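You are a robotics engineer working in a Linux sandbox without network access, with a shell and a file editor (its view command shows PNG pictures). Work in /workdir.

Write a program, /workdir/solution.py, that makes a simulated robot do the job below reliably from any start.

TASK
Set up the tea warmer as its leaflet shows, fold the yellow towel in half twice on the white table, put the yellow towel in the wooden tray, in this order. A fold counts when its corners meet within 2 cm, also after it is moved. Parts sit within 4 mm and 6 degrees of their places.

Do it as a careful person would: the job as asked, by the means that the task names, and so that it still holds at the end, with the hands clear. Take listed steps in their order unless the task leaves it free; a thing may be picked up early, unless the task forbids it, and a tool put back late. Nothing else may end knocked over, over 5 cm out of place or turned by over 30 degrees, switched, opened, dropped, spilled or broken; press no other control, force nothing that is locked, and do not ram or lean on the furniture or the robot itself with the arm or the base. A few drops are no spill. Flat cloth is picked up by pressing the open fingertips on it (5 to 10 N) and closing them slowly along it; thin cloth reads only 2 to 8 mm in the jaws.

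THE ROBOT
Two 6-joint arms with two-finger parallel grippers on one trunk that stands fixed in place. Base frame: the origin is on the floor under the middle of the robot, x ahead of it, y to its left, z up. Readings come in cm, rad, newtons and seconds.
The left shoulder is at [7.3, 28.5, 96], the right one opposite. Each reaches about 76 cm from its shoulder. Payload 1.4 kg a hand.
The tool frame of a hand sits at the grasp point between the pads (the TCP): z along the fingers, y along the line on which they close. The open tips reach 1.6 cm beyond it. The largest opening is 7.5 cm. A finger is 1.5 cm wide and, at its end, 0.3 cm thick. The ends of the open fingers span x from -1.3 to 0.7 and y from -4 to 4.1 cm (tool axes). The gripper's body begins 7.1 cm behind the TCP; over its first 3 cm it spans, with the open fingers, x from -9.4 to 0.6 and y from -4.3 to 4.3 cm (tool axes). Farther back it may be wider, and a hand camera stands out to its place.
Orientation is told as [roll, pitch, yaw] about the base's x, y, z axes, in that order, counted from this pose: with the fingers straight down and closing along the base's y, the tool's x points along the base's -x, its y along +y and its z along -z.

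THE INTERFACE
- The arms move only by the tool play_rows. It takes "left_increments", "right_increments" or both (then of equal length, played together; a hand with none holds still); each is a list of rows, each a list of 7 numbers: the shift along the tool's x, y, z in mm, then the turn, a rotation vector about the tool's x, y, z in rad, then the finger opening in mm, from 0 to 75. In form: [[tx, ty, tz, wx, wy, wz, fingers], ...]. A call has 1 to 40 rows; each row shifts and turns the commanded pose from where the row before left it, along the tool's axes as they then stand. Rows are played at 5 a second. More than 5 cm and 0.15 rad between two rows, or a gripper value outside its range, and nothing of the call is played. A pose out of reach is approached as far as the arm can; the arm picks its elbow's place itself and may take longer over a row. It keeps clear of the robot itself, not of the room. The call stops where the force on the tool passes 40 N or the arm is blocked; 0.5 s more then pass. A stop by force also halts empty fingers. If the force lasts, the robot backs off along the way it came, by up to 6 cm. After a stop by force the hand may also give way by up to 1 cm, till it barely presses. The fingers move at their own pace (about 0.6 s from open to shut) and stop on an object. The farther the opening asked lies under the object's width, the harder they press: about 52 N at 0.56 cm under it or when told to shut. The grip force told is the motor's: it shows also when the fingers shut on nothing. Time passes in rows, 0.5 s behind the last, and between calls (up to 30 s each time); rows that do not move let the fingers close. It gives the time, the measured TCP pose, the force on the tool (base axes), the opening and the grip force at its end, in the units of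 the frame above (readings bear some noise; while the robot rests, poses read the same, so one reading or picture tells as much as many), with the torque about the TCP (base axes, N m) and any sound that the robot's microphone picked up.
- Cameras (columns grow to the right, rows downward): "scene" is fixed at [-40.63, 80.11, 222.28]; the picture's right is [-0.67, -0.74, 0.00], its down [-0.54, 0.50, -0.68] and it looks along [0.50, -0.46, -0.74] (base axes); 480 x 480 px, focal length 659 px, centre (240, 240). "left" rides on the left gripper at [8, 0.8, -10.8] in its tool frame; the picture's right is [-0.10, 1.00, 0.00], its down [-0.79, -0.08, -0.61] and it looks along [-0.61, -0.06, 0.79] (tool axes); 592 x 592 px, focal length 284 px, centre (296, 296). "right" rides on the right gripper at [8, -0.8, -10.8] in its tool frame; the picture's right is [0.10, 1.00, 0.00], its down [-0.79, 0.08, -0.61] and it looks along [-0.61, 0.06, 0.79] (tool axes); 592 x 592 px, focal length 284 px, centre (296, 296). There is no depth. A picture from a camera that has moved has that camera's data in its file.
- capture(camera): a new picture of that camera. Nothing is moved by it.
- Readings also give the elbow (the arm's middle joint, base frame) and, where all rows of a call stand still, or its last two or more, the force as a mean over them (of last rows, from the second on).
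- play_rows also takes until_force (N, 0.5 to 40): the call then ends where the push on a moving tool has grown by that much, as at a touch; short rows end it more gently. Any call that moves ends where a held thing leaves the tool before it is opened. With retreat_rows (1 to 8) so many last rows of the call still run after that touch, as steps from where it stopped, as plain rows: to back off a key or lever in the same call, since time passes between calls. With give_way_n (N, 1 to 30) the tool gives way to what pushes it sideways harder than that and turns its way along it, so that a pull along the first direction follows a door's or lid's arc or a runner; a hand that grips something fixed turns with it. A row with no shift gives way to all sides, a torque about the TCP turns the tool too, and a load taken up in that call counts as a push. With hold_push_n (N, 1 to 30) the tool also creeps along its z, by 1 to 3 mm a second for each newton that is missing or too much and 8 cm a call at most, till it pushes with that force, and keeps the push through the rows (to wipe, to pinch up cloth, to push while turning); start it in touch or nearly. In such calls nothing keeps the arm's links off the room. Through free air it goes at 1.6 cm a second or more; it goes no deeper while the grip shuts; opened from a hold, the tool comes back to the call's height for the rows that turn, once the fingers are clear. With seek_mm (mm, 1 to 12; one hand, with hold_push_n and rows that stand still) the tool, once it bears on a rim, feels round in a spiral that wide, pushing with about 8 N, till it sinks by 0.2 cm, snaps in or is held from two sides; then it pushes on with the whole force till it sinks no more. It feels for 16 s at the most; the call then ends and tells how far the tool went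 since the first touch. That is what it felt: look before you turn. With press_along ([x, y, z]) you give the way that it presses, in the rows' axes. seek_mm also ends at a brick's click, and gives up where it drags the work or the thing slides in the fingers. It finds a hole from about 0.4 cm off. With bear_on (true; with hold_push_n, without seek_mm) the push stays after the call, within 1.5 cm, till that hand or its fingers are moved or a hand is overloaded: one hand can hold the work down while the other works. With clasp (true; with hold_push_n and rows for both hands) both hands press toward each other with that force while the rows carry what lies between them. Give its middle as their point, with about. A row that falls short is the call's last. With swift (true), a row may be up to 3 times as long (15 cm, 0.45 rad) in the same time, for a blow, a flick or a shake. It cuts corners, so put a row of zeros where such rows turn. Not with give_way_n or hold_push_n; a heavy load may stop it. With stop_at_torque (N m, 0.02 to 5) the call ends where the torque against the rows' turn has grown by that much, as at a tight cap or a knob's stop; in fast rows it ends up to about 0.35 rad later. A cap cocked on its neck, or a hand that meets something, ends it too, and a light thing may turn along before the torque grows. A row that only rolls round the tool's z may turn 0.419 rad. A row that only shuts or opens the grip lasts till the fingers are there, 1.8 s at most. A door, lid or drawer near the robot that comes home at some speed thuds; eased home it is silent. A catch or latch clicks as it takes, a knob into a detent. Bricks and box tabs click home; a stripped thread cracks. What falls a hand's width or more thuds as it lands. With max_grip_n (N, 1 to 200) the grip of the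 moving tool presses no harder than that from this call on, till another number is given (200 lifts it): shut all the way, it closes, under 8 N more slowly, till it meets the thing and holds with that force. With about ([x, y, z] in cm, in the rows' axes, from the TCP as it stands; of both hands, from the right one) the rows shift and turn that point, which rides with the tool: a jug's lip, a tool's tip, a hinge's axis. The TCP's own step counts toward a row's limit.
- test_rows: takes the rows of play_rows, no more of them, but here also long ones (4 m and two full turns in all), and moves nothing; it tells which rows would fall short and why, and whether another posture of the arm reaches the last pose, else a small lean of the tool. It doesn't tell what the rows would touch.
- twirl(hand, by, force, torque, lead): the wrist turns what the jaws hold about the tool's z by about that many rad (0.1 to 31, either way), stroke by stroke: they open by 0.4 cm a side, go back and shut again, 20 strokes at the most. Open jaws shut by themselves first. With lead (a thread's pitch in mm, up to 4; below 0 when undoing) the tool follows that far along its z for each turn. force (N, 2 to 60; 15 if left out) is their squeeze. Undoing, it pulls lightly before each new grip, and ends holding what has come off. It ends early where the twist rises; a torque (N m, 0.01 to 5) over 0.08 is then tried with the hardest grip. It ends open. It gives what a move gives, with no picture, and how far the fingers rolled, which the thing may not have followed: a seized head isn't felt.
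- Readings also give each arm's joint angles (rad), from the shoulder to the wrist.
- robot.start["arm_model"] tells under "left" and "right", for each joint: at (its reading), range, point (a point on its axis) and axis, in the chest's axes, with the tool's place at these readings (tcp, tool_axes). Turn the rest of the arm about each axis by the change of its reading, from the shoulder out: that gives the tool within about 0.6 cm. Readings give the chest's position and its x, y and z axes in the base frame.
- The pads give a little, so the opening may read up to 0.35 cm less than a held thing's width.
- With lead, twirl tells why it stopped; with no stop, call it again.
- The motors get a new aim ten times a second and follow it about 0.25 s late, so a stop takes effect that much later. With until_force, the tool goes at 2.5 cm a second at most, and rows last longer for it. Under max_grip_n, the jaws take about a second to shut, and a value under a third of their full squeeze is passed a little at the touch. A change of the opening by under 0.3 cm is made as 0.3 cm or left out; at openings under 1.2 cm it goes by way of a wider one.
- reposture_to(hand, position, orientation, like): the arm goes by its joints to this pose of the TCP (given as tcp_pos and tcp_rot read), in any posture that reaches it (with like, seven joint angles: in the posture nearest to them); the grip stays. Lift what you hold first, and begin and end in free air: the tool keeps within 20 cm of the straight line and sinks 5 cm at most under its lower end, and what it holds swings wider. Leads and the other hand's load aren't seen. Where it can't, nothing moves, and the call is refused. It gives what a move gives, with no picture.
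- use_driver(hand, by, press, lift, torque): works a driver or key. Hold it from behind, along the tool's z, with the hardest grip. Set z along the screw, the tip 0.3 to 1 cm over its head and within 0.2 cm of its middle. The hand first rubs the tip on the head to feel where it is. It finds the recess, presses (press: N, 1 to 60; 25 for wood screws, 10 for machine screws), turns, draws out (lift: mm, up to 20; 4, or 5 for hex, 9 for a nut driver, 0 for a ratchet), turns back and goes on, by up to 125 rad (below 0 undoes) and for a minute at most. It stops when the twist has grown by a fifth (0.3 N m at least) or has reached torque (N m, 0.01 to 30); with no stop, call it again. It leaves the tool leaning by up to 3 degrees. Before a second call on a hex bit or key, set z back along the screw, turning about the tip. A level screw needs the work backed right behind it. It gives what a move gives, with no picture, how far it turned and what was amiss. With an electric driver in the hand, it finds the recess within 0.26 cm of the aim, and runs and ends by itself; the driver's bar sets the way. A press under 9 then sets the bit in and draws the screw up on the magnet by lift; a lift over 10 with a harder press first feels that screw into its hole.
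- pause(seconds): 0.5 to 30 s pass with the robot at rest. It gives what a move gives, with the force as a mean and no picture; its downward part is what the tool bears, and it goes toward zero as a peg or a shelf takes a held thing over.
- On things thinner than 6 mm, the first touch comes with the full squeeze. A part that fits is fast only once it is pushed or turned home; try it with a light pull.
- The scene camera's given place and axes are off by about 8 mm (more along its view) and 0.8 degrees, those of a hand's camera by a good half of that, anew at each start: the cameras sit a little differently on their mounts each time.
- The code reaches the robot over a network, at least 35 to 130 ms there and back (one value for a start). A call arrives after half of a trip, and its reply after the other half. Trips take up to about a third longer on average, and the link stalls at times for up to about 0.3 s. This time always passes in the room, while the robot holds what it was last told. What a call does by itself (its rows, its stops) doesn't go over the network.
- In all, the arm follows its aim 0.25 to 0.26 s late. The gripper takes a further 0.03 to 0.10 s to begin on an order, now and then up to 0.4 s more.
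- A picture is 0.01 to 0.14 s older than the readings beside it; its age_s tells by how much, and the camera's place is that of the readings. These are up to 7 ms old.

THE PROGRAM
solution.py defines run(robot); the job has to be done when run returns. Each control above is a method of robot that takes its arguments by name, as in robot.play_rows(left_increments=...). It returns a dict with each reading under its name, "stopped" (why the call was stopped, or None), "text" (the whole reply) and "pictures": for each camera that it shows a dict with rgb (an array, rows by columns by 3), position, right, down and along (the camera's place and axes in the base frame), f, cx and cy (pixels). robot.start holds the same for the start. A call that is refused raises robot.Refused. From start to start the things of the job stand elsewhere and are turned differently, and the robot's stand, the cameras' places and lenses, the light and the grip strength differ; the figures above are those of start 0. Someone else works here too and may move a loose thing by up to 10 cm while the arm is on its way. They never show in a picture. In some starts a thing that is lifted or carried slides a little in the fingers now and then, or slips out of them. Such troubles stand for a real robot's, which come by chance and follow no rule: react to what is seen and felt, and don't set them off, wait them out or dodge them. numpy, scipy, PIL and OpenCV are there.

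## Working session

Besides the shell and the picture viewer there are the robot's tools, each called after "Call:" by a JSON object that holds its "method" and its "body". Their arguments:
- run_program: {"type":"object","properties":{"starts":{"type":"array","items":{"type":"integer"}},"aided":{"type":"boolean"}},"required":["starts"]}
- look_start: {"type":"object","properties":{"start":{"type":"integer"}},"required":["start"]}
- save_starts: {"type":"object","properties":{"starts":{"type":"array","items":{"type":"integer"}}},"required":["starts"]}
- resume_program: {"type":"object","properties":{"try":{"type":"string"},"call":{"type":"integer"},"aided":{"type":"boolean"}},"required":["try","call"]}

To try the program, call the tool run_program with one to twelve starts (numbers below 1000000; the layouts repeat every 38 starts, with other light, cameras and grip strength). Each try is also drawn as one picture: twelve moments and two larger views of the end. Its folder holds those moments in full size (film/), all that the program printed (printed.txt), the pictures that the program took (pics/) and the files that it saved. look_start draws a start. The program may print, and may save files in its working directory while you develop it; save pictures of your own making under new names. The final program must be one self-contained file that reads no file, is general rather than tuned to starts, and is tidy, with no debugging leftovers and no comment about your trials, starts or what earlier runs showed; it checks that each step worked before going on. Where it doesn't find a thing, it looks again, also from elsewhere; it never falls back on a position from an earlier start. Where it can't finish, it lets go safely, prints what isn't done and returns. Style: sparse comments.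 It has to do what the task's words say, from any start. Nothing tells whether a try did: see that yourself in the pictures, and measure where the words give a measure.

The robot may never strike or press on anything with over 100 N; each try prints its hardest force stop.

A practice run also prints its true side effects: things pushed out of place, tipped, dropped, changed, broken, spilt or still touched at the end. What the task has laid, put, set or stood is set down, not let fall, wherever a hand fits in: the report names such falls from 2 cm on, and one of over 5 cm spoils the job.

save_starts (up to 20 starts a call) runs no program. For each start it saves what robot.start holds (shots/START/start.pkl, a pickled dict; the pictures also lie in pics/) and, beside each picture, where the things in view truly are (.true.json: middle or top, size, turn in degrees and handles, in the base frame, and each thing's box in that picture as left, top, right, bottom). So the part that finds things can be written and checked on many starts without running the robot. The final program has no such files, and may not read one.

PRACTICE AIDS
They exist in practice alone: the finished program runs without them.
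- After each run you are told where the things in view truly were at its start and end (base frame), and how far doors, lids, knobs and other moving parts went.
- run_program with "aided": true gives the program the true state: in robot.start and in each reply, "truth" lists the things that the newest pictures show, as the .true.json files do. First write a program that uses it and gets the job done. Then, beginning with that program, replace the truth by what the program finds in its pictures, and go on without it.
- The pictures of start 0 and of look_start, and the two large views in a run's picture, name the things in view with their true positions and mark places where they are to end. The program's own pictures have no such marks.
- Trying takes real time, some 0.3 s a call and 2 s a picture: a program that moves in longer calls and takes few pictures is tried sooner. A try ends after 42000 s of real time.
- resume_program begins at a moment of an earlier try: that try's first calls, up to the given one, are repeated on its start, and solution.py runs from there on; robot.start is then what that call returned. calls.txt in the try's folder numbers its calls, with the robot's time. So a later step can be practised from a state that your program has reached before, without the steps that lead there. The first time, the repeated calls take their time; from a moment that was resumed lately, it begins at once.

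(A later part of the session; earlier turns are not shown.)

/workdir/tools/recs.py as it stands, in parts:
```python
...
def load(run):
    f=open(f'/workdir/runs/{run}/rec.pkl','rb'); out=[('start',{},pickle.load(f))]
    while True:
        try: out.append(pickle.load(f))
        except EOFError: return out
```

```bash
cd /workdir && cat src/e_tea.py dev/rec.py dev/x2.py
```

```text
# ---------------------------------------------------------------- the tea warmer

# In the leaflet's order: what a part goes on and how high over that; the gripped width, the fingertips' height on the
# part and their distance from its axis; spare opening, grip force and the hand's best lean.
Step = namedtuple('Step', 'base seat width tip back spare force lean')
STEPS = {
    'tealight': Step('warmer', 0.6, 3.8, 0.65, 0.0, 1.4, 14, 15),
    'grate': Step('warmer', 4.2, 4.64, 0.25, 0.0, 1.2, 35, 15),
    'teapot': Step('warmer', 5.38, 1.2, 5.5, 6.1, 2.0, 200, 28),
    'ginger': Step('teapot', 0.5, 2.14, 0.8, 0.0, 1.4, 10, 18),
    'infuser': Step('teapot', 3.0, 6.4, 5.25, 0.0, 1.1, 20, 15),
    'ball': Step('infuser', 0.15, 3.2, 1.05, 0.0, 1.3, 7, 18),
    'lid': Step('infuser', 5.2, 2.24, 2.5, 0.0, 1.6, 25, 15),
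}
CONTENTS = ('ginger', 'ball')
SEARCH_POSES = [(36, -36, 99, 0, 15), (28, -42, 97, -10, 5), (30, -22, 96, 15, 8), (44, -46, 96, -20, 25),
                (27, -58, 96, -25, 5), (44, -22, 96, 20, 25), (24, -28, 95, 0, 0), (28, -6, 95, 30, 8),
                (42, -60, 94, -35, 25), (42, -6, 94, 35, 25)]
FINGERTIP = np.array([0.65, 0.0, 1.57])
FREE_YAWS = np.arange(-90.0, 91, 10)
QUARTERS = np.array([-90.0, 0, 90])


def grip_pose(origin, step, yaw, lean):
    tip = origin + UP * step.tip - heading(yaw) * (step.back + max(0.15, 0.65 * (1 - lean / 35)))
    return aim(tip - aim(0, yaw, lean)[:3, :3] @ FINGERTIP, yaw, lean)


def upright(p, yaw):
    return pose(p, turn(UP * np.radians(yaw)))


class TeaWarmer:
    def __init__(self, worker):
        self.worker, self.world, self.things, self.arm = worker, worker.world, worker.things, worker.right
        self.warmer = self.things['warmer']
        self.loose = [self.things[name] for name in ('teapot', 'warmer', 'grate', 'lid', 'tealight', 'ball', 'infuser', 'ginger')]
        self.placed, self.riders = [], {}

    # -- finding

    def missing(self):
        return [thing for thing in self.loose if thing.pose is None]

    def search(self, view, thing, needed):
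        far = 72 if self.warmer.pose is None else min(72, self.warmer.pose[0, 3] + 13)
        found = self.world.find(view, self.arm, thing, (18, -78), (far, 14), TABLE + 0.3 * (thing.name == 'ball'), needed)
        if found and thing is self.warmer:
            for rider, T in self.riders.items():
                self.world.put(rider, thing.pose @ T, ON_TABLE)
            self.riders = {}
        return found

    def look(self, *watched):
        """Takes a picture; loose parts that are no longer where they were are searched for anew."""
        view = self.worker.look(self.arm, *watched)
        for thing in self.loose:
            former = thing.pose
            doubtful = thing in view.lost and thing.holder is None and (thing in watched or view.sizes[thing] > 40)
            if doubtful and thing is self.warmer:
                if any(view.met.get(rider, 0) > 0.65 for rider in self.placed):
                    continue
                base = upright(former[:3, 3], wrap(yaw_of(former) + 45, 90) - 45)
                self.riders = {rider: inv(base) @ rider.pose for rider in self.placed if rider.pose is not None}
                for rider in self.riders:
                    rider.pose = None
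            urgent = former is None or thing in (*watched, self.warmer)
            if (doubtful or former is None) and not self.search(view, thing, 0.42 if urgent else 0.7) and not urgent:
                thing.pose = former
            if doubtful:
                log('   LOST', thing.name, former[:2, 3], None if thing.pose is None else thing.pose[:2, 3])
        ball, dish = self.things['ball'], self.things['dish']
        if ball.pose is not None and ball.holder is None and (dish.pose is None or norm((ball.pose - dish.pose)[:2, 3]) < 2):
            dish.pose = pose(np.r_[ball.pose[:2, 3], TABLE])
        return view

    def survey(self, least=0):
        for count, (x, y, z, yaw, lean) in enumerate(SEARCH_POSES * 2):
            if count >= least and not self.missing():
                return
            self.worker.travel(self.arm, aim((x, y, z - 4 * (count >= len(SEARCH_POSES))), yaw, lean))
            self.look()
        if self.missing():
            raise Failed('cannot find the ' + ', '.join(thing.name for thing in self.missing()))

    def study(self, thing, yaws):
        """Close views that settle how a part is turned."""
        for yaw in yaws:
            self.survey()
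            self.worker.travel(self.arm, self.worker.viewpoint(self.arm, thing.pose[:3, 3] + 5 * UP, 22 if thing is self.warmer else 26, yaw))
            view = self.look(thing)
            if thing.pose is not None:
                others = [T for T in self.world.turns(view, self.arm, thing) if abs(wrap(yaw_of(T) - yaw_of(thing.pose), thing.symmetry)) > 3]
                if others:
                    self.world.best_of(view, self.arm, thing, others, keep=True)
                log('   study', thing.name, round(yaw_of(thing.pose), 1), [round(yaw_of(T), 1) for T in others])

    # -- planning

    def goal(self, thing):
        """The part's seat, as near to the warmer's axis as its play there allows."""
        step = STEPS[thing.name]
        base = self.things[step.base].pose[:3, 3]
        return base + np.clip(self.warmer.pose[:3, 3] - base, -0.1, 0.1) * [1, 1, 0] + UP * step.seat

    def offset(self, thing):
        """From its place: x, y, z, turn and tilt."""
        turned = wrap(yaw_of(thing.place) - yaw_of(self.warmer.pose), 90) if thing.symmetry else 0.0
        return np.r_[thing.place[:3, 3] - self.goal(thing), turned, tilt_of(thing.place)]

    def merits(self, thing, at, yaws, lean, spare, skip):
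        """How good each yaw of the hand is for holding the part there; negative where it would touch or not reach."""
        arm, step = self.arm, STEPS[thing.name]
        poses = [grip_pose(at, step, yaw, lean) for yaw in yaws]
        room = np.minimum(arm.room(poses), arm.room([raised(T, 5) for T in poses]) + 0.03)
        clear = np.min([self.world.clearance([raised(T, h) for T in poses], step.width + spare, skip) for h in (0, 2, 4)], axis=0)
        return (1 + np.minimum(clear, 1.5) + 8 * np.minimum(clear - 0.5, 0) + 4 * np.minimum(room, 0.2) - 20 * (room < 0.03)
                - abs(yaws - arm.bearing(at) / 2) / 150 - abs(lean - step.lean) / 60 + 3 * np.minimum(arm.body_room(poses) - 1, 0))

    def grips(self, thing):
        """Merit, yaw and lean of the ways to pick the part, best first."""
        step, own = STEPS[thing.name], yaw_of(thing.pose)
        yaws = {'grate': wrap(own + 45, 90) + QUARTERS, 'teapot': wrap(np.array([own + 180]))}.get(thing.name, FREE_YAWS)
        leans = range(20, 41, 5) if step.back else range(-10, 46, 5)
        return sorted(((merit, yaw, lean) for lean in leans for yaw, merit in
                       zip(yaws, self.merits(thing, thing.pose[:3, 3], yaws, lean, step.spare, [thing]))), reverse=True)

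    def access(self, pot, yaw):
        """The merit of picking the worst placed of the remaining parts once the pot stands on the warmer."""
        actual, pot.pose = pot.pose, upright(self.goal(pot), yaw)
        near = [thing for thing in self.loose if thing not in (pot, self.warmer) and norm((thing.pose - pot.pose)[:2, 3]) < 18]
        merit = min([self.grips(thing)[0][0] for thing in near] + [2.5])
        pot.pose = actual
        return merit

    def plan(self, thing):
        """Chooses the hand's yaw for picking, its yaw for placing and its lean."""
        step, base_yaw, own_yaw = STEPS[thing.name], yaw_of(self.warmer.pose), yaw_of(thing.pose)
        at = self.goal(thing) + UP * 4 * (thing.name in CONTENTS)
        plans, known, access = [], {}, {}
        for merit, yaw, lean in self.grips(thing)[:50]:
            yaws = wrap(yaw + base_yaw - own_yaw, 90) + QUARTERS if thing.symmetry else FREE_YAWS
            if (lean, round(yaws[0])) not in known:
                known[lean, round(yaws[0])] = self.merits(thing, at, yaws, lean, 0.6, [thing, self.warmer, *self.placed])
            total = np.minimum(merit, known[lean, round(yaws[0])])
            total += (total > 0) * (merit + known[lean, round(yaws[0])] - abs(yaws - yaw) / 300)
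            for i in np.flatnonzero(total > 0) if step.back else ():
                if i not in access:
                    access[i] = self.access(thing, yaws[i] + 180)
                total[i] += 3 * max(access[i], 0) + 0.4 * (yaws[i] > 0)
            plans.append((total.max(), yaw, yaws[total.argmax()], lean))
        for merit, yaw, place_yaw, lean in sorted(plans, reverse=True):
            log('   plan', thing.name, round(merit, 2), np.array([yaw, place_yaw, lean]), access or '')
            if merit > 0 and self.worker.reaches(self.arm, grip_pose(thing.pose[:3, 3], step, yaw, lean)):
                return yaw, place_yaw, lean
        raise Failed('no room to grip the ' + thing.name)

    # -- handling

    def pick(self, thing, yaw, lean):
        """Grips and lifts the part; false if it has moved away or was missed."""
        worker, arm, step = self.worker, self.arm, STEPS[thing.name]
        planned = thing.pose
        arm.opening = min(7.5, step.width + step.spare)

        def target(height):
            turned = wrap(yaw_of(thing.pose) - yaw_of(planned)) if thing.symmetry else 0
            return raised(grip_pose(thing.pose[:3, 3], step, yaw + turned, lean), height)

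        worker.travel(arm, arm.within_reach([target(6)])[0])
        for height in (2.5, 0.9, 0.0, None):
            self.look(thing)
            if self.missing() or norm((thing.pose - planned)[:3, 3]) > 1.0 or height is None and arm.pose[2, 3] > target(0.6)[2, 3]:
                worker.lift(arm, 4)
                return False
            if height is not None:
                worker.move(arm, target(height), 1.0)
            if not height:
                worker.settle(arm, target(0), 0.25)
        log('   at grip', gap(arm.pose, target(0))[:3])
        worker.jaws(arm, 0, 0, 0, max_grip_n=step.force)
        log('   gripped', arm.width)
        if abs(arm.width - step.width + 0.1) > 0.45:
            worker.jaws(arm, min(7.5, step.width + step.spare))
            worker.lift(arm, 4)
            return False
        arm.held, arm.thing = arm.width, thing
        self.world.put(thing, thing.pose, (0.03, 0.1, 0.03, 0.005, 0.005, 0.005), arm)
        thing.pose = shifted(thing.pose, [0, -apply(thing.pose, (step.back, 0, step.tip))[1], 0])
        self.look(thing)
        arm.load, arm.load_at = 0.35 * (thing.name == 'teapot'), apply(thing.pose, 4 * UP)
        up = arm.within_reach([raised(arm.pose, 2.0)])[0]
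        for _ in range(3 if arm.load else 1):
            worker.move(arm, up, 0.6)
        return True

    def hand_for(self, thing, yaw, height):
        """The tool pose that holds the part level, that high over its place."""
        place, tool = thing.place, self.arm.pose
        level = turn(np.cross(place[:3, 2], UP)) if thing.name not in CONTENTS else np.eye(3)
        swing = yaw - hand_yaw(tool)
        if thing.symmetry:
            swing += wrap(yaw_of(self.warmer.pose) - yaw_of(place) - swing, 90)
        R = turn(UP * np.radians(swing)) @ level @ tool[:3, :3]
        return pose(self.goal(thing) + UP * height - R @ thing.pose[:3, 3], R)

    def watch(self, thing):
        """Looks at the held part and at what it goes on."""
        self.look(thing, self.things[STEPS[thing.name].base])
        if self.warmer.pose is None:
            raise Moved
        return self.offset(thing)

    def align(self, thing, yaw, height):
        self.worker.move(self.arm, self.hand_for(thing, yaw, height + 0.7), 1.0)
        for _ in range(5):
            offset = self.watch(thing)
            log('   hover', offset)
            fine = 0.25 if thing.name in CONTENTS else 0.1
            if norm(offset[:2]) < fine and abs(offset[3]) < 0.8 and offset[2] < height + 0.25:
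                return
            self.worker.settle(self.arm, self.hand_for(thing, yaw, height), 0.8 * fine, 0.25, 3)

    def put_down(self, thing, yaw):
        worker, arm, step = self.worker, self.arm, STEPS[thing.name]
        entry = max(0.0, self.things[step.base].height - step.seat)
        opening = min(7.5, step.width + 0.6)
        self.look(thing)
        self.survey()
        worker.travel(arm, arm.within_reach([self.hand_for(thing, yaw, entry + 2)])[0])
        self.watch(thing)
        for _ in range(4):
            hover = 0.8 if thing.name == 'tealight' else entry + 0.4
            self.align(thing, yaw, hover)
            heights = np.arange(0, 7, 0.1)
            seated = self.hand_for(thing, yaw, 0)
            room = self.world.clearance([raised(seated, h) for h in heights], opening, [thing], fingers=FINGER[::3])
            drop = max(heights[room < (0.25 if thing.name in CONTENTS else 0.08)] + 0.1, default=0.0)
            for height in np.linspace(drop or -0.1, hover, int((hover - drop) / 2) + 2)[-2::-1]:
                stopped = worker.move(arm, self.hand_for(thing, yaw, height), 0.3, until_force=7)
                if stopped:
                    break
            offset = self.watch(thing)
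            if (drop + 0.4 if drop else 0.2) < offset[2] < drop + 1.0:
                worker.move(arm, self.hand_for(thing, yaw, drop + 0.15 if drop else -0.15), 0.2, until_force=7)
                offset = self.watch(thing)
            log('   down', offset, 'drop', drop, stopped)
            if offset[2] < drop + (0.6 if drop else 0.22) and (drop or norm(offset[:2]) < 0.22):
                break
        rest = upright(np.r_[thing.place[:2, 3], self.goal(thing)[2]], yaw_of(thing.place))
        worker.jaws(arm, opening, opening)
        arm.load = 0.0
        self.world.put(thing, rest, (0.2, 0.2, 0.2, 0.03, 0.03, 0.02))
        if thing.name in CONTENTS:
            worker.jaws(arm, opening, 1.5)
            thing.pose = None
        self.loose.remove(thing)
        self.placed.append(thing)
        worker.lift(arm, max(entry - drop, 0) + 4, 1.0)

    def deliver(self, thing, yaw):
        for _ in range(3):
            try:
                return self.put_down(thing, yaw)
            except Moved:
                log('! warmer moved')
        raise Failed('cannot keep track of the warmer')

    def sits(self, thing):
        for yaw in (None, 0, -30):
            if yaw is not None:
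                self.survey()
                self.worker.travel(self.arm, self.worker.viewpoint(self.arm, thing.pose[:3, 3] + UP * thing.height, 18, yaw))
            if self.look(thing).met.get(thing, 0) > 0.55 and not self.missing():
                offset = self.offset(thing)
                log('   PLACED', thing.name, offset)
                across = 0.28 if thing.name == 'teapot' else 0.5  # the other parts are centred by their seats
                return norm(offset[:2]) < across and abs(offset[2]) < 0.35 and abs(offset[3]) < 4 and offset[4] < 4.5
            log('! unseen', thing.name)
        thing.pose = None
        return False

    def place(self, thing):
        for _ in range(6):
            self.survey()
            if thing.name == 'teapot':
                self.study(thing, (0,))
                self.survey()
            yaw, place_yaw, lean = self.plan(thing)
            try:
                if not self.pick(thing, yaw, lean):
                    continue
                self.deliver(thing, place_yaw)
            except Slipped:
                log('   SLIPPED', thing.name)
                self.arm.held, self.arm.thing, self.arm.load, thing.pose, thing.holder = None, None, 0.0, None, None
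                self.worker.lift(self.arm, 6)
                continue
            if thing.name in CONTENTS:
                if self.sits(self.things[STEPS[thing.name].base]):
                    return
                raise Failed('the %s has shifted' % STEPS[thing.name].base)
            if self.sits(thing):
                return
            log('! not seated', thing.name)
            self.placed.remove(thing)
            self.loose.append(thing)
        raise Failed('the %s is not in its place' % thing.name)

    def set_up(self):
        self.survey(3)
        self.study(self.warmer, (-30, 30))
        for name in STEPS:
            log('== step', name)
            self.place(self.things[name])
            log_truth(self.worker.robot, self.worker)


# ======== development wrapper ========
import pickle, time, traceback
np.set_printoptions(precision=2, suppress=True, linewidth=220)
_LOG = open('dev.txt', 'w', buffering=1)
def log(*a): print(*a, file=_LOG)
def _strip(r):
    r = dict(r)
    if 'pictures' in r: r['pictures'] = {c: {k: v for k, v in p.items() if k != 'rgb'} for c, p in r['pictures'].items()}
    return r
class Rec:
    def __init__(s, robot):
        s.r = robot; s.start = robot.start; s.Refused = robot.Refused; s.n = 0; s.truth = {}
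        s.f = open('rec.pkl', 'wb'); pickle.dump(robot.start, s.f); s.note(robot.start)
    def note(s, r):
        s.seen = [t['name'] for t in r.get('truth') or []]
        for t in r.get('truth') or []: s.truth[t['name']] = t
    def __getattr__(s, name):
        def call(**k):
            t = time.time(); s.n += 1
            r = getattr(s.r, name)(**k); s.note(r)
            pickle.dump((name, k, _strip(r)), s.f); s.f.flush()
            if name == 'play_rows':
                o = {a: b for a, b in k.items() if 'incre' not in a and a != 'press_along'}
                for h in ('left', 'right'):
                    if h + '_increments' in k:
                        log(f'  #{s.n} t{r["clock"]:.0f} {h[0]} n{len(k[h+"_increments"])}', np.array(r[h + '_tcp_pos']), np.degrees(r[h + '_tcp_rot']).round(0), 'F', r[h + '_force'], 'w', r[h + '_width'], r[h + '_finger_force'], o or '', (r['stopped'] or (r['text'].split('arm can: ')[1] if 'arm can: ' in r['text'] else ''))[:75], r.get('sound') or '', f'{time.time()-t:.1f}s')
            else: log(f'  #{s.n}', name, k, f'{time.time()-t:.1f}s')
            return r
        return call
_NAMES={'green tea warmer':'warmer','tealight':'tealight','cross grate':'grate','green teapot':'teapot','ginger piece':'ginger','steel infuser':'infuser','blooming tea ball':'ball','green teapot lid':'lid'}
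def _overlay(view):
    im = view.rgb[:400].copy()
    for th, E in view.edges_before.items():
        if th.pose is None: continue
        T = th.place; u, n, a = image_normals(view, apply(T, E[:, :3]), E[:, 3:6] @ T[:3, :3].T)
        e, b = edge_offsets(view.image, u, n, E[:, 6:], np.full(len(E), 3.)); ok = (b > .04) & (abs(e) < .6 + 1.5 * np.hypot(.35, .025 * norm(a, axis=1)))
        for q, k in zip(u, ok): cv2.circle(im, (int(q[0]), int(q[1])), 1, (0, 0, 255) if k else (255, 0, 0), -1)
    return im
def debug_look(worker, arm, view):
    log('     met', ' '.join(f'{t.name[:5]}:{m:.2f}/{len(view.edges.get(t, []))}' for t, m in view.met.items()), 'lost' if view.lost else '', [t.name for t in view.lost] or '')
    cv2.imwrite(f'ov_{worker.robot.n:03d}.jpg', _overlay(view)[..., ::-1], [1, 88])
def log_truth(robot, worker):
    T = {_NAMES[n]: t for n, t in robot.truth.items() if n in _NAMES}
    if 'warmer' in T:
        w = np.array(T['warmer']['centre']); out = []
        for n, z in dict(tealight=-1.1, grate=2.3, teapot=7.3, ginger=4.2, infuser=8.9, ball=7.6, lid=13.0).items():
            if n in T:
                d = np.array(T[n]['centre']) - w - [0, 0, z] - (.18 * heading(T[n]['yaw']) if n == 'teapot' else 0)
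                if norm(d[:2]) < 5: out.append(f"{n[:5]}:{d[0]:.1f},{d[1]:.1f},{d[2]:.1f}" + (f" y{wrap(T[n]['yaw'] - T['warmer']['yaw'], 90):.0f}" if n in ('grate', 'teapot') else '') + (f" t{T[n]['tilt']}" if T[n]['tilt'] else ''))
        log('TRUTH', ' | '.join(out))
def save_state(worker, name='state.pkl'):
    keys = ('errors', 'mount', 'white', 'opening', 'held')
    pickle.dump(dict(n=worker.robot.n, start={k: v for k, v in worker.robot.start.items() if k != 'pictures'}, cov=worker.world.cov, arms=[{k: getattr(a, k) for k in keys} for a in worker.arms], things={n: t.pose for n, t in worker.things.items()}), open(name, 'wb'))
    log('STATE', name, 'call', worker.robot.n)
def load_state(robot, path):
    import base64, zlib; S = pickle.loads(zlib.decompress(base64.b64decode(path))); now = robot.start; robot.start = S['start']
    worker = Worker(robot); worker.world.cov = S['cov']
    for a, d in zip(worker.arms, S['arms']):
        a.__dict__.update(d)
        if a.side + '_tcp_pos' in now: a.read(now)
    for n, T in S['things'].items(): worker.things[n].pose = T
    robot.start = dict(S['start'], **now); robot.n = S['n']
    return worker
def run(robot):
    robot = Rec(robot)
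    try:
        worker = Worker(robot)
        worker.park(worker.left)
        TeaWarmer(worker).set_up()
        robot.capture(camera='scene'); log_truth(robot, worker)
        worker.park(worker.right)
        save_state(worker)
    except Exception:
        log(traceback.format_exc()); print(traceback.format_exc()[-150:])
```

```bash
cd /workdir && cat src/b_shapes.py; cat tools/pm.py tools/sum.sh tools/dv.py tools/recs.py tools/ed.py; cat dev/g3.py
```

```text
# ---------------------------------------------------------------- shapes

GRAIN = 0.12
GREEN, YELLOW, DARK = np.array([[-1.6, 1.6, 0.0], [0.5, 0.5, -1.0], [-0.33, -0.34, -0.33]])
EITHER = -DARK  # a step in brightness, whichever way


def around(n):
    a = np.linspace(0, 2 * np.pi, n)
    return np.c_[np.cos(a), np.sin(a), 0 * a]


def traced(outline):
    """Points and outward normals along a counter-clockwise polyline."""
    points, normals = [], []
    for a, b in zip(np.array(outline[:-1], float), np.array(outline[1:], float)):
        n = int(norm(b - a) / GRAIN) + 2
        points.append(np.linspace(a, b, n))
        normals.append(np.tile(unit((b - a)[::-1] * [1, -1]), (n, 1)))
    return np.vstack(points), np.vstack(normals)


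def lathe(profile):
    """A surface is a grid of points with a grid of normals."""
    points, normals = traced(profile)
    u = around(int(6.3 * points[:, 0].max() / GRAIN))
    return [v[:, :1, None] * u + v[:, 1:, None] * UP for v in (points, normals)]


def tube(path):
    """A round tube through points (x, z, radius)."""
    path = np.array(path, float)
    length = np.r_[0, np.cumsum(norm(np.diff(path[:, :2], axis=0), axis=1))]
    x, z, r = CubicSpline(length, path)(np.arange(0, length[-1], GRAIN)).T
    across = unit(np.c_[-np.gradient(z), 0 * x, np.gradient(x)])
    u = around(48)
    normals = across[:, None] * u[:, :1] + u[:, 1:2] * [0, 1, 0]
    return np.c_[x, 0 * x, z][:, None] + normals * r[:, None, None], normals


def bar(yaw, start, end, half, height):
    points, normals = traced([(half, 0), (half, height), (-half, height), (-half, 0), (half, 0), (half, 0.01)])
    along = np.arange(start, end, GRAIN)[:, None, None] * heading(yaw)
    points, normals = (v[:, :1] * heading(yaw + 90) + v[:, 1:] * UP for v in (points, normals))
    return points + along, normals + 0 * along


def tray_wall(yaw, distance, half):
    points, normals = traced([(-0.6, 0), (0, 0), (0, 2.5), (-0.6, 2.5), (-0.6, 0.5)])
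    along = np.arange(-half, half, GRAIN)[:, None, None] * heading(yaw + 90) + distance * heading(yaw)
    points, normals = (v[:, :1] * heading(yaw) + v[:, 1:] * UP for v in (points, normals))
    return points + along, normals + 0 * along


def ring(r, z, channel):
    """A mark is rows of point, tangent, outward direction and the colour channel that is higher inside."""
    u = around(int(6.3 * r / GRAIN))
    return np.c_[u * r + z * UP, np.cross(UP, u), u, np.tile(channel, (len(u), 1))]


def stroke(a, b, outward, channel):
    points = np.linspace(a, b, int(norm(b - a) / GRAIN) + 2)
    return np.c_[points, np.tile(np.r_[unit(b - a), outward, channel], (len(points), 1))]


class Thing:
    """A rigid part. Its pose is that of its bottom centre, in the world or in the hand that holds it."""

    def __init__(self, name, colour, outlined, plain=(), marks=(), symmetry=0, cut=None):
        self.name, self.colour, self.outlined, self.symmetry = name, colour, outlined, symmetry
        self.cut = cut or (lambda X, margin: np.zeros(len(X), bool))
        self.marks = np.vstack([np.zeros((0, 12)), *marks])
        cloud = np.vstack([points.reshape(-1, 3) for points, _ in (*outlined, *plain)])
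        self.cloud = thinned(cloud[~self.cut(cloud, 0.0)], 0.1)
        self.radius, self.height = norm(self.cloud[:, :2], axis=1).max(), self.cloud[:, 2].max()
        self.tree = cKDTree(thinned(self.cloud, 0.2))
        self.pose, self.holder = None, None

    @property
    def place(self):
        return self.pose if self.holder is None else self.holder.pose @ self.pose

    def edges(self, eye, surfaces=None):
        """Rows of point, normal across the line of sight, and colour channel (zero on an outline)."""
        rows = []
        for points, normals in self.outlined[:surfaces]:
            facing = np.einsum('ijk,ijk->ij', normals, eye - points)
            for a, b in ((np.s_[:-1], np.s_[1:]), (np.s_[:, :-1], np.s_[:, 1:])):
                flips = facing[a] * facing[b] < 0
                w = (facing[a][flips] / (facing[a][flips] - facing[b][flips]))[:, None]
                p, n = (v[a][flips] * (1 - w) + v[b][flips] * w for v in (points, normals))
                rows.append(np.c_[p, unit(n), 0 * p][~self.cut(p, 0.3)])
        p, tangent, outward, channel = np.split(self.marks, 4, axis=1)
        n = unit(np.cross(tangent, eye - p))
        rows.append(np.c_[p, n * np.sign((n * outward).sum(1))[:, None], channel])
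        return np.vstack(rows)


def thinned(cloud, size):
    return cloud[np.unique(np.round(cloud / size).astype(np.int64) @ [1, 1 << 12, 1 << 24], return_index=True)[1]]


def all_things():
    def notches(X, margin):
        glossy_side = (abs(X[:, 2] - 2.5) < 2.1) & (margin > 0)
        return glossy_side | (abs(X[:, :2]).min(1) < 0.52 + margin) & (X[:, 2] > 4.2) & (norm(X[:, :2], axis=1) > 5)

    def underside(X, margin):
        return (X[:, 2] < 2.0) & (margin > 0)

    def joints(X, margin):
        return (abs(X[:, :2]).min(1) < 0.4 + margin) & (abs(norm(X[:, :2], axis=1) - 2.4) < margin)

    def tray_corners(X, margin):
        return (abs(X[:, :2]) > np.array([13.5, 10.5]) - 6 * margin).all(1)

    quarters = [(heading(yaw), heading(yaw + 90)) for yaw in (0, 90, 180, 270)]
    rim = ring(5.59, 5.0, DARK)
    notch_sides = [stroke(u * 5.68 + v * s * 0.52 + 5 * UP, u * 6.04 + v * s * 0.52 + 5 * UP, v * s, EITHER)
                   for u, v in quarters for s in (1, -1)]
    ball = [(1.6 * np.sin(a), 1.6 * (1 - np.cos(a))) for a in np.linspace(0, np.pi, 17)]
    things = [
        Thing('warmer', 'green', [lathe([(0, 0), (5.9, 0), (6.19, 0.25), (6.2, 4.8), (6.13, 5), (5.59, 5)])],
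              [lathe([(5.59, 5), (5.59, 0.6), (2.36, 0.6), (2.36, 1), (2.11, 1), (2.11, 0.6), (0, 0.6)])],
              [rim[~notches(rim[:, :3], 0.3)], *notch_sides], 90, notches),
        Thing('grate', 'black', [lathe([(1.6, 0), (2.32, 0), (2.32, 1.15), (1.6, 1.15), (1.6, 0), (1.61, 0)]),
                                 *(bar(yaw, 2.3, 6.6, 0.385, 1.15) for yaw in (0, 90, 180, 270))], (), (), 90, joints),
        Thing('teapot', 'green',
              [lathe([(0, 0), (3.66, 0), (5.0, 1), (5.62, 2), (5.76, 3), (5.75, 4), (5.64, 5), (5.32, 6), (4.67, 7),
                      (3.56, 8), (3.15, 8.2), (3.28, 8.3), (3.28, 8.8), (2.94, 8.8)]),
               tube([(4.9, 6.9, 0.55), (7.6, 7.1, 0.55), (8.7, 6.4, 0.55), (9.0, 5, 0.55), (8.7, 3.7, 0.55),
                     (7.9, 3.1, 0.55), (5.8, 2.4, 0.55)]),
               tube([(-5.5, 3.5, 1.02), (-7.3, 5.1, 0.8), (-8.1, 7, 0.6), (-8.95, 8.3, 0.47)])],
              [lathe([(2.94, 8.8), (2.94, 8)]), lathe([(3.5, 0.5), (0, 0.5)])], [ring(2.94, 8.8, DARK)], 360, underside),
        Thing('lid', 'green',
              [lathe([(2.2, 0.8), (3.29, 0.8), (3.29, 1.0), (2.0, 1.85), (0.65, 2.4)]),
               lathe([(0.65, 2.4), (0.65, 2.65), (1.12, 2.95), (1.12, 3.35), (0.6, 3.8), (0, 3.8)])],
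              [lathe([(0, 0), (2.2, 0), (2.2, 0.8)])]),
        Thing('tealight', 'yellow', [], [lathe([(0, 0), (1.9, 0), (1.9, 1.6), (0, 1.6)])], [ring(1.82, 1.56, YELLOW)]),
        Thing('ball', 'olive', [lathe(ball)]),
        Thing('ginger', 'yellow', [lathe([(0, 0), (0.9, 0), (1.07, 0.5), (1.06, 1.1), (0.88, 1.6), (0, 1.6)])]),
        Thing('infuser', 'grey', [],
              [lathe([(0, 0), (2.63, 0), (2.63, 5.8), (3.2, 5.8), (3.2, 6), (2.53, 6), (2.53, 0.15), (0, 0.15)])],
              [ring(2.53, 6, DARK), ring(3.19, 6, EITHER)]),
        Thing('tray', 'brown', [tray_wall(yaw, *sizes) for yaw, sizes in zip((0, 90, 180, 270), [(13.5, 10.5), (10.5, 13.5)] * 2)],
              [(block((-13, -10, 0.5), (13, 10, 0.5), 0.15), None)], (), 180, tray_corners),
        Thing('dish', 'white', [], [lathe([(0, 0), (1.8, 0), (3.0, 1.1), (1.5, 0.4), (0, 0.4)])]),
    ]
    return {thing.name: thing for thing in things}


# One finger, in the tool frame: x, distance outward from the gripping face, z.
FINGER_OUTLINE = np.array([[0.74, 2.38, -5.2], [0.69, 0.76, -1.2], [0.68, 0.28, 1.55], [0.59, 0.01, 1.52],
                           [-0.7, -0.02, 1.26], [-4.86, 0.22, -3.5]])


def finger_cloud(step):
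    rows = []
    for z in np.arange(1.55, -7.2, -step):
        far = np.interp(z, [-7.2, -3.5, 1.26, 1.55], [-8.0, -4.86, -0.7, 0.55])
        thick = np.interp(z, [-7.2, -5.2, -1.2, 1.55], [2.8, 2.38, 0.76, 0.28])
        for x in np.linspace(0.7, far, int((0.7 - far) / step) + 2):
            rows += [(x, t, z) for t in np.linspace(0, thick, int(thick / step) + 2)]
    return np.array(rows)


def block(low, high, step=0.8):
    axes = [np.linspace(a, b, int((b - a) / step) + 2) for a, b in zip(low, high)]
    grid = np.stack(np.meshgrid(*axes), -1).reshape(-1, 3)
    return grid[(np.isclose(grid, low) | np.isclose(grid, high)).any(1)]


FINGER, COARSE_FINGER = finger_cloud(0.15), finger_cloud(0.5)
HAND_BODY = np.vstack([block((-9.4, -4.6, -10.5), (0.6, 4.6, -7.1), 1.2), block((0.6, -2.6, -14.5), (10.6, 2.6, -9.0), 1.2)])


def both_fingers(finger, opening):
    return np.vstack([(finger + [0, opening / 2, 0]) * [1, s, 1] for s in (1, -1)])
"""pm.py cols w crop(x0,y0,x1,y1|full) run:call,call ... -> view/m.png (pictures by call number)"""
import sys,glob,cv2,numpy as np,pickle
sys.path.insert(0,'/workdir/tools')
from recs import load
cols,w=int(sys.argv[1]),int(sys.argv[2]); crop=None if sys.argv[3]=='full' else list(map(int,sys.argv[3].split(',')))
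ims=[]; cv2.imwrite('/workdir/view/m.png',np.zeros((8,8,3),np.uint8))
for a in sys.argv[4:]:
    run,sel=a.split(':'); run=glob.glob(f'/workdir/runs/{run}*')[0] if '_' not in run else '/workdir/runs/'+run
    L=[l.split() for l in open(run+'/dev.txt') if l.startswith('  #') and ' capture ' in l]
    files=sorted(glob.glob(run+'/pics/*.png'))[-len(L):]; by={int(l[0][1:]):f for l,f in zip(L,files)}; ks=sorted(by)
    for s in sel.split(','):
        if s[0]=='p': fs=[(s,glob.glob(f'{run}/plan_{int(s[1:]):03d}.jpg')[0])]
        elif '-' in s[1:]: lo,hi=s.rstrip('lrs').split('-'); fs=[(k,by[k]) for k in ks if int(lo)<=k<=int(hi) and (s[-1].isdigit() or by[k].split('_')[-1][0]==s[-1])]
        else: k=ks[int(s)] if s[0]=='-' else min(ks,key=lambda k:abs(k-int(s)+.1)); fs=[(k,by[k])]
        for k,f in fs:
            im=cv2.imread(f); h=w if not crop else w*(crop[3]-crop[1])//(crop[2]-crop[0])
            if crop and s[0]!='p' and 'scene' not in f: im=im[crop[1]:crop[3],crop[0]:crop[2]]
            if 'scene' in f: im=im[100:480,0:380]
            sc=min(w/im.shape[1],h/im.shape[0]); im=cv2.resize(im,None,fx=sc,fy=sc,interpolation=cv2.INTER_AREA if sc<1 else cv2.INTER_CUBIC)
            o=np.zeros((h,w,3),np.uint8); o[:im.shape[0],:im.shape[1]]=im[:h,:w]
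            cv2.putText(o,f'{run.split("/")[-1].replace("_start","/")} #{k}{f.split("_")[-1][0] if s[0]!="p" else ""}',(3,13),0,.45,(0,0,255),1,16); ims.append(o)
ims+=[ims[0]*0]*(-len(ims)%cols)
cv2.imwrite('/workdir/view/m.png',np.vstack([np.hstack(ims[i:i+cols]) for i in range(0,len(ims),cols)]))
#!/bin/sh
# summary of the newest run (or of the run number given)
cd /workdir/runs; n=${1:-$(ls | tail -1 | cut -d_ -f1)}
for d in ${n}_*; do echo "## $d calls $(grep -c '^  #' $d/dev.txt) pics $(grep -c 'capture' $d/dev.txt)"; grep -E "^STATE|^== |SLIPPED|LOST|Error|Failed|^TRUTH|^RESULT|^!" $d/dev.txt | awk '/^== /{st=$3;next} /^TRUTH/{t=$0;next} {print st": "substr($0,1,170)} END{print t}'; done
import sys,os; sys.path.insert(0,'/workdir/tools')
from common import *
import time
def log(*a): print(*a)
for _f in sorted(glob.glob('/workdir/src/*.py')): exec(compile(open(_f).read(),_f,'exec'))
NAMES={'green tea warmer':'warmer','tealight':'tealight','cross grate':'grate','green teapot':'teapot','ginger piece':'ginger','steel infuser':'infuser','blooming tea ball':'ball','green teapot lid':'lid','little dish':'dish'}
def true_poses(truth):
    out={}
    for t in truth:
        if t['name'] in NAMES:
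            n=NAMES[t['name']]; T=pose([*t['centre'][:2],74.42 if n=='ball' else 74.],turn(UP*np.radians(t['yaw'])))
            if n=='teapot': T=T@pose([-.18,0,0])
            out[n]=T
    return out
def shot_truth(s):
    out={}
    for f in glob.glob(f'/workdir/shots/{s}/pics/*.true.json'):
        for t in json.load(open(f))['things']: out[t['name']]=t
    return list(out.values())
def overlay(view,edges=None,s=1,rows=400):
    im=cv2.resize(view.rgb[:rows],None,fx=s,fy=s,interpolation=cv2.INTER_CUBIC)
    for th,E in (edges or view.edges).items():
        T=th.place; u,n,a=image_normals(view,apply(T,E[:,:3]),E[:,3:6]@T[:3,:3].T)
        e,b=edge_offsets(view.image,u,n,E[:,6:],np.full(len(E),3.)); ok=(b>.04)&(abs(e)<.6+1.5*np.hypot(.35,.025*norm(a,axis=1)))
        for q,k in zip(u,ok): cv2.circle(im,(int(q[0]*s),int(q[1]*s)),1,(0,0,255) if k else (255,0,0),-1)
    return im
import pickle
def load(run):
    f=open(f'/workdir/runs/{run}/rec.pkl','rb'); out=[('start',{},pickle.load(f))]
    while True:
        try: out.append(pickle.load(f))
        except EOFError: return out
def sub(path, old, new, count=1):
    path = {'A':'src/a_core.py','B':'src/b_shapes.py','C':'src/c_vision.py','D':'src/d_motion.py','E':'src/e_tea.py','F':'src/f_cloth.py','G':'src/g_towel.py'}.get(path, path)
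    s = open(path).read()
    assert old in s, (path, old)
    open(path, 'w').write(s.replace(old, new, count))
exec(open('/workdir/tools/dv.py').read())
import pickle
class R: pass
r=R(); r.start=pickle.load(open('/workdir/shots/2/start.pkl','rb'))
w=Worker(r); th=w.things
c=np.array([54,-24.5,74.]); th['warmer'].pose=pose(c)
for py in (-135,45):
  th['teapot'].pose, th['lid'].pose = upright(c + 5.38 * UP, py), pose(c + 13.6 * UP)
  for far in (51.5,50):
    for brush in (0.5,-1):
      out=[]
      for tilt in (0,10,20,30):
        for inset in np.arange(2,12,.5):
            end=np.array([far,-15-.8+inset])
            path=[tip_pose(on_table(end+[d,0],h),90,0,-tilt) for d,h in ((-8,5),(-3,1),(brush,1),(brush,6))]
            if w.world.clearance(path,2.0).min()>1.0: break
        out.append(float(inset))
      print(py,far,brush,out, path[0][:3,2].round(2))
```

```bash
cd /workdir && tools/sum.sh 027; python tools/pm.py 6 300 0,0,592,440 027_start2:33-82; grep -E "TOWEL|far corner|edge" runs/027_start2/dev.txt
```

```text
## 027_start12 calls 88 pics 39
: STATE state.pkl call 27
: RESULT plan [0, 45]
: RESULT pinch left 35 roll 1.3 touch [ 0.1 -0.   0.2] moved [ 1.4 -0.   0. ] width 0.23
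: RESULT pinch right 43 roll -1.0 touch [ 0.  -0.1  0.2] moved [ 1.5 -0.1  0. ] width 0.23
: RESULT landed [ 0.2 -0.5  1. ] [0.1 0.7 1.3]
: RESULT fold1 # 62 0-3 [ 2.5 -0.2  0.6] 1-2 [-0.3  0.3  1.7] top 75.8 open 0.51
: STATE state1.pkl call 62
: RESULT plan2 [3. 6. 5.]
: RESULT pinch left 69 roll -3.7 touch [-0.  -0.1 -0.1] moved [ 0.2 -1.6  0.1] width 0.25
: RESULT landed [ 0.2 -0.1  0.8] 0.25
: RESULT fold2 # 83 0-3 [ 3.  -1.9  0.4] 1-2 [0.6 0.9 1.7] 0-1 [-0.3 -0.1 -0.3] 3-2 [-2.7  2.7  1. ] max 3.9 top 77.9 open 0.27
: STATE state2.pkl call 83

## 027_start2 calls 87 pics 39
: STATE state.pkl call 27
: RESULT plan [0, 45]
: RESULT pinch left 34 roll 1.4 touch [ 0.1 -0.   0.1] moved [1.5 0.1 0. ] width 0.24
: RESULT pinch right 42 roll -1.3 touch [-0.   0.1  0. ] moved [ 1.6 -0.1  0. ] width 0.22
: RESULT landed [ 0.2 -0.5  1.1] [0.  0.4 1.3]
: RESULT fold1 # 61 0-3 [ 3.2 -0.6  1. ] 1-2 [1.2 0.3 1.3] top 75.7 open 0.53
: STATE state1.pkl call 61
: RESULT plan2 [12. 12. 20.]
: RESULT pinch left 68 roll -3.4 touch [ 0.1 -0.1 -0. ] moved [ 0.6 -1.7  0.1] width 0.22
: RESULT landed [0.1 0.  0.9] 0.22
: RESULT fold2 # 82 0-3 [ 3.2 -4.3 -0.5] 1-2 [2.6 1.4 0.1] 0-1 [-0.5 -1.2  0.8] 3-2 [-1.1  4.5  1.4] max 5.4 top 79.0 open 0.28
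: STATE state2.pkl call 82

TOWEL survey mine [ 37.1  20.5  37.4 -15.5  67.6 -16.   67.2  20.3] true [ 35.4  21.2  74.2  36.6 -15.   74.3  66.7 -14.9  74.1  65.5  21.4  74.1] top 74.3 open 1.0
   edge [37.06 18.36] -0.05000000000002451
   edge [ 37.4  -12.71] 0.4499999999999737
TOWEL pinched mine [ 37.1  20.5  37.4 -15.5  67.6 -16.   67.2  20.3] true [ 38.3  21.3  74.2  38.2 -14.1  74.3  65.9 -14.8  74.1  64.9  21.5  74.1] top 75.6 open 0.98
   far corner [52.15 19.64] [56.05 19.53]
   far corner [ 52.52 -16.57] [ 56.09 -16.93]
TOWEL mid mine [ 22.   19.9  22.3 -16.1  56.1 -16.9  56.   19.5] true [ 36.8  20.3  83.9  36.9 -14.9  84.1  55.5 -16.   74.1  54.3  20.3  74.1] top 85.4 open 0.66
   far corner [56.05 19.53] [56.03 19.73]
   far corner [ 56.09 -16.93] [ 56.39 -16.94]
TOWEL mid mine [ 22.   19.9  22.3 -16.1  56.4 -16.9  56.   19.7] true [ 48.   19.9  78.3  47.3 -13.4  78.3  55.5 -16.   74.1  54.3  20.3  74.1] top 79.6 open 0.51
TOWEL survey mine [ 43.5  19.4  42.8 -17.8  58.3 -16.8  59.1  18.6] true [ 57.5  19.5  75.1  56.9 -15.7  75.4  55.7 -16.   74.1  54.3  20.1  74.1] top 75.7 open 0.53
   edge [53.1  18.92] 0.26999999999997426
   far corner [43.08 -5.77] None
   far corner [58.55 -4.82] [59.18 -5.32]
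TOWEL mid2 mine [43.8 31.4 43.1 -5.8 59.2 -5.3 59.4 30.6] true [57.2 14.7 90.5 58.1 -3.5 75.3 56.2 -5.1 74.1 54.3 14.3 87.4] top 90.5 open 0.33
TOWEL survey mine [44.1 12.5 43.3 -5.4 58.4 -5.9 60.2 12.3] true [57.9 -5.2 75.  58.4 -4.  74.2 55.8 -5.4 74.1 54.7 -0.9 75.5] top 79.0 open 0.28
```

View /workdir/view/m.png

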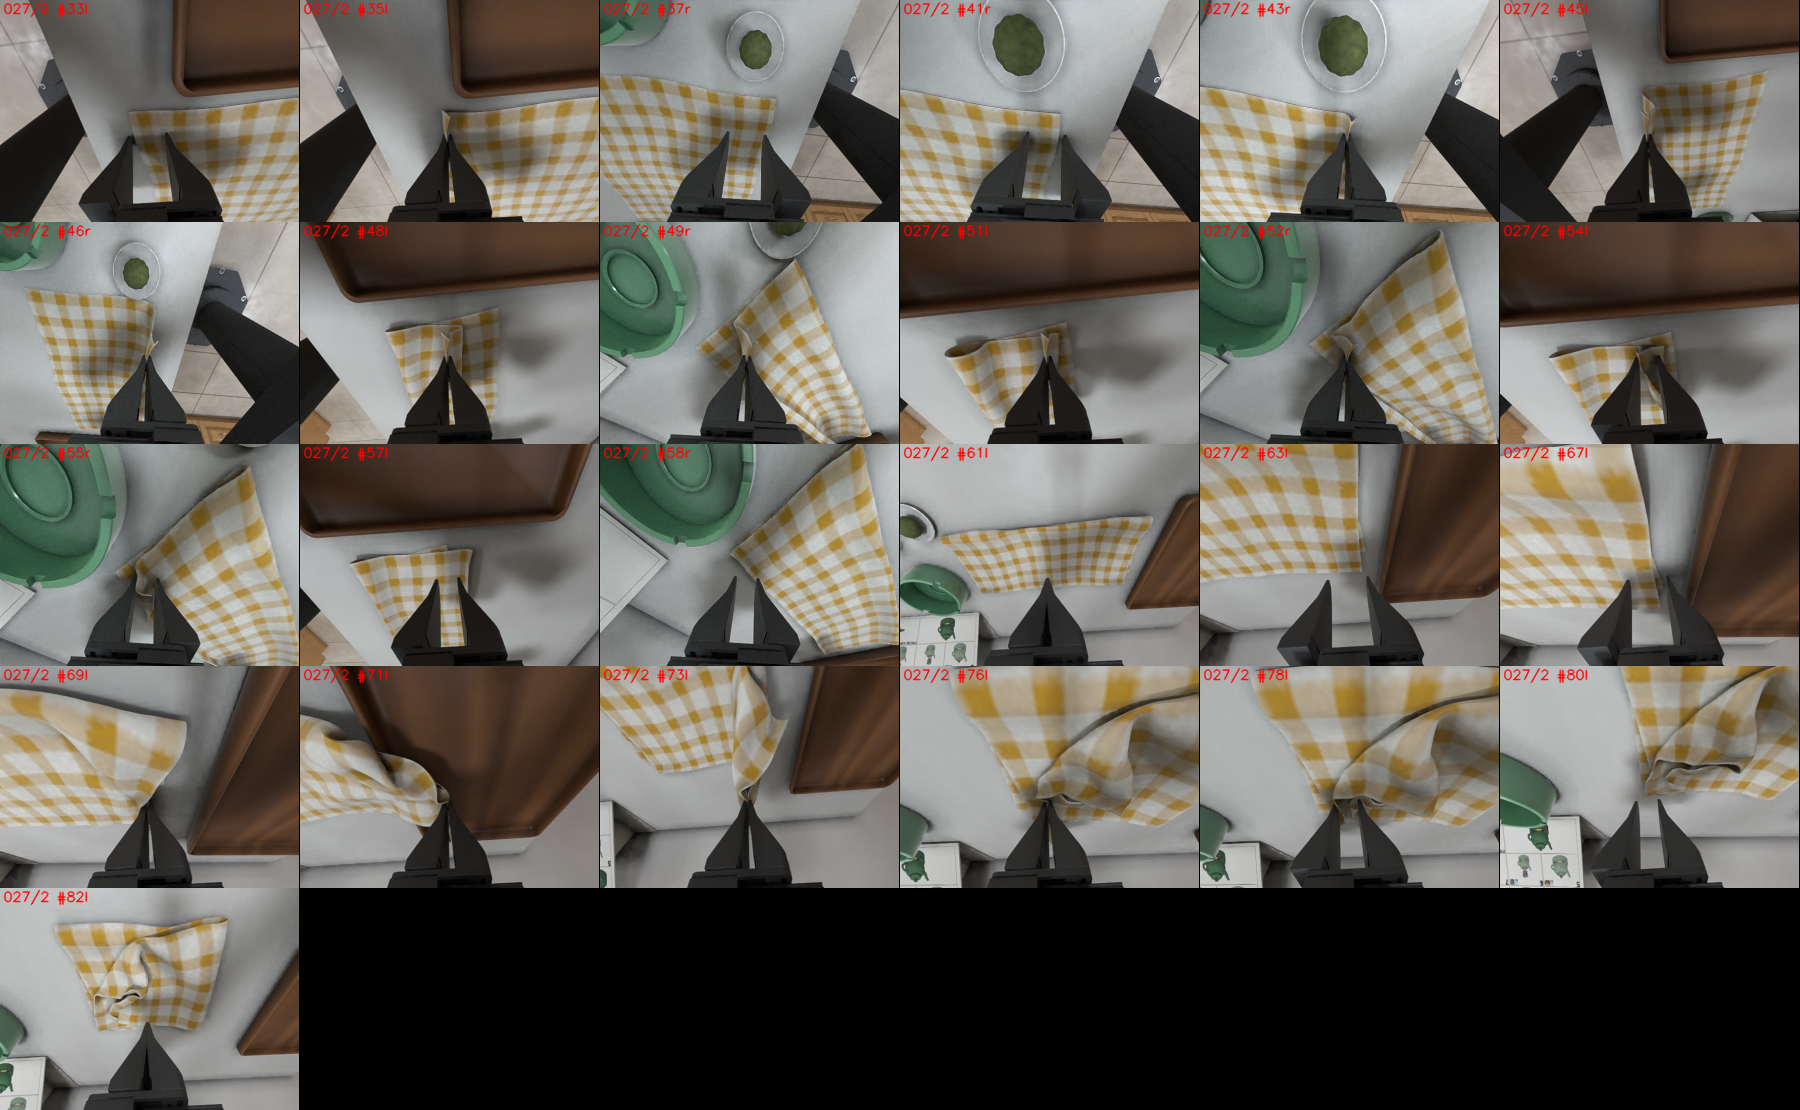

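```bash
cd /workdir && python tools/pm.py 5 360 0,0,592,440 027_start12:62-83; grep -E "TOWEL|far corner|edge" runs/027_start12/dev.txt | tail -7; ls runs/027_start12 runs/027_start12/film | head -80 | tr '\n' ' '; python - <<'E'
import sys; sys.path.insert(0,'tools')
from recs import load
R=load('027_start12')
for n,k,r in R[::-1]:
    t=[t for t in r.get('truth') or [] if 'towel' in t['name']]
    if t: print(t[0]); break
E
python -c "import mujoco" ; which gcc g++ cc clang
```

```text
TOWEL mid mine [ 10.4  20.1  11.4 -15.8  45.  -15.6  43.5  21. ] true [ 37.2  20.2  78.2  36.3 -13.3  78.2  45.  -15.6  74.1  43.1  20.7  74.1] top 79.5 open 0.52
TOWEL survey mine [ 30.5  20.2  32.  -16.9  47.  -15.2  45.9  20.4] true [ 45.6  20.2  74.7  45.2 -15.4  75.8  45.5 -15.7  74.1  43.1  20.4  74.1] top 75.8 open 0.51
   edge [39.87 20.34] -0.03000000000002466
   far corner [ 31.83 -10.86] [ 33.04 -11.  ]
   far corner [46.83 -9.2 ] [47.66 -9.21]
TOWEL mid2 mine [ 30.3  26.2  33.  -11.   47.7  -9.2  45.7  26.4] true [43.1  9.9 89.5 46.6 -9.  75.9 46.6 -9.9 74.1 43.   9.4 87. ] top 89.5 open 0.33
TOWEL survey mine [ 30.9   6.4  34.  -11.7  48.8  -9.   46.3   8.6] true [ 47.4  -9.2  75.5  47.7  -9.1  75.8  47.1 -10.   74.1  44.4  -7.3  75.1] top 77.9 open 0.27
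runs/027_start12: calls.txt dev.txt film film.png ov_004.jpg ov_006.jpg ov_008.jpg ov_010.jpg ov_012.jpg ov_015.jpg ov_017.jpg ov_019.jpg ov_021.jpg ov_023.jpg ov_025.jpg ov_027.jpg ov_029.jpg ov_038.jpg ov_046.jpg ov_047.jpg ov_049.jpg ov_050.jpg ov_062.jpg ov_064.jpg ov_074.jpg ov_083.jpg pics plan_019.jpg plan_021.jpg plan_023.jpg plan_025.jpg plan_027.jpg plan_029.jpg plan_038.jpg plan_046.jpg plan_047.jpg plan_049.jpg plan_050.jpg plan_062.jpg plan_064.jpg plan_074.jpg plan_083.jpg printed.txt rec.pkl solution.py state.pkl state1.pkl state2.pkl  runs/027_start12/film: 00_0s.png 01_12s.png 02_25s.png 03_31s.png 04_45s.png 05_59s.png 06_74s.png 07_90s.png 08_104s.png 09_112s.png 10_130s.png 11_139s.png {'name': 'yellow towel', 'centre': [39.8, -1.1, 74.7], 'corners': [[45.9, 8.1, 74.1], [31.2, 6.0, 75.4], [34.1, -11.9, 74.1], [47.1, -10.0, 74.1]], 'top_z': 77.9, 'own_corners': [[47.4, -9.2, 75.5], [47.7, -9.1, 75.8], [47.1, -10.0, 74.1], [44.4, -7.3, 75.1]], 'lies_open': 0.27}which: no gcc in (/usr/local/sbin:/usr/local/bin:/usr/sbin:/usr/bin:/sbin:/bin)
which: no g++ in (/usr/local/sbin:/usr/local/bin:/usr/sbin:/usr/bin:/sbin:/bin)
which: no cc in (/usr/local/sbin:/usr/local/bin:/usr/sbin:/usr/bin:/sbin:/bin)
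which: no clang in (/usr/local/sbin:/usr/local/bin:/usr/sbin:/usr/bin:/sbin:/bin)
```

View /workdir/view/m.png

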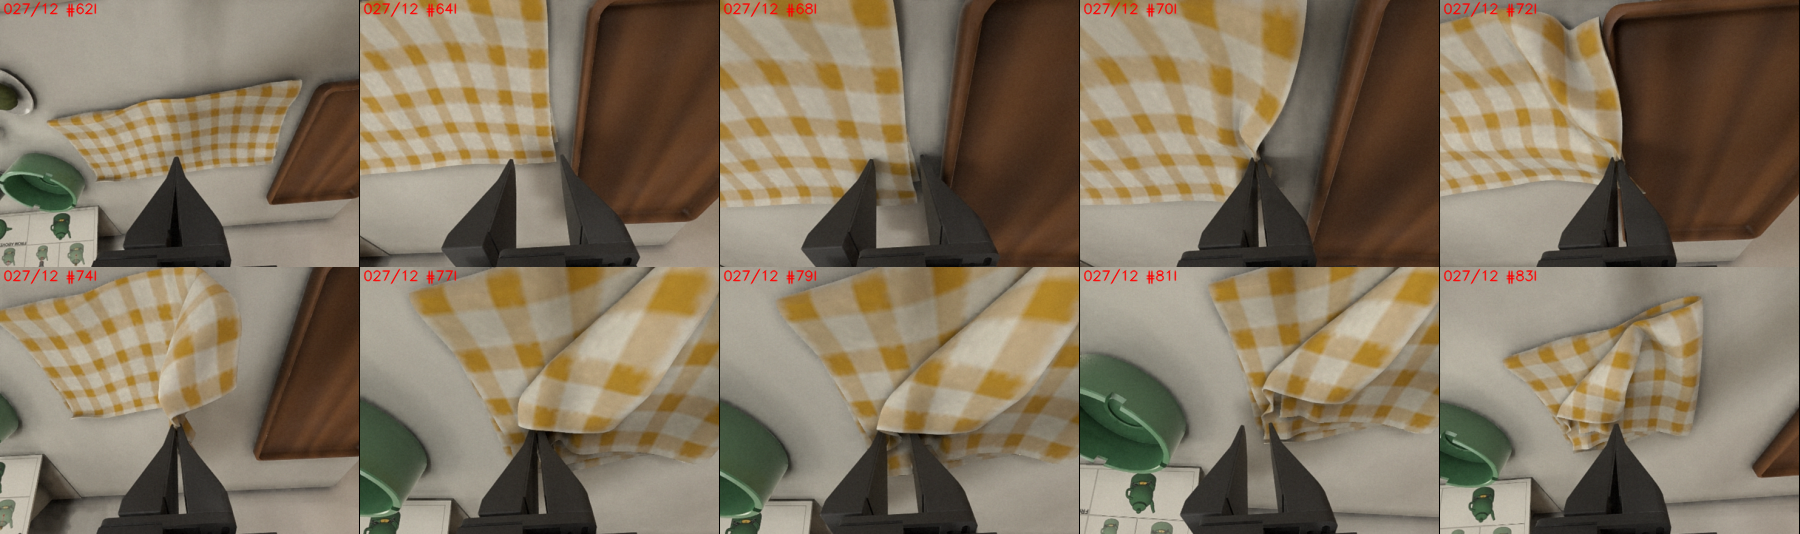

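```bash
cd /workdir; python -c "import mujoco; print('mujoco', mujoco.__version__)"; python -m pip list 2>/dev/null | head -60
```

```text
mujoco 3.10.0
```

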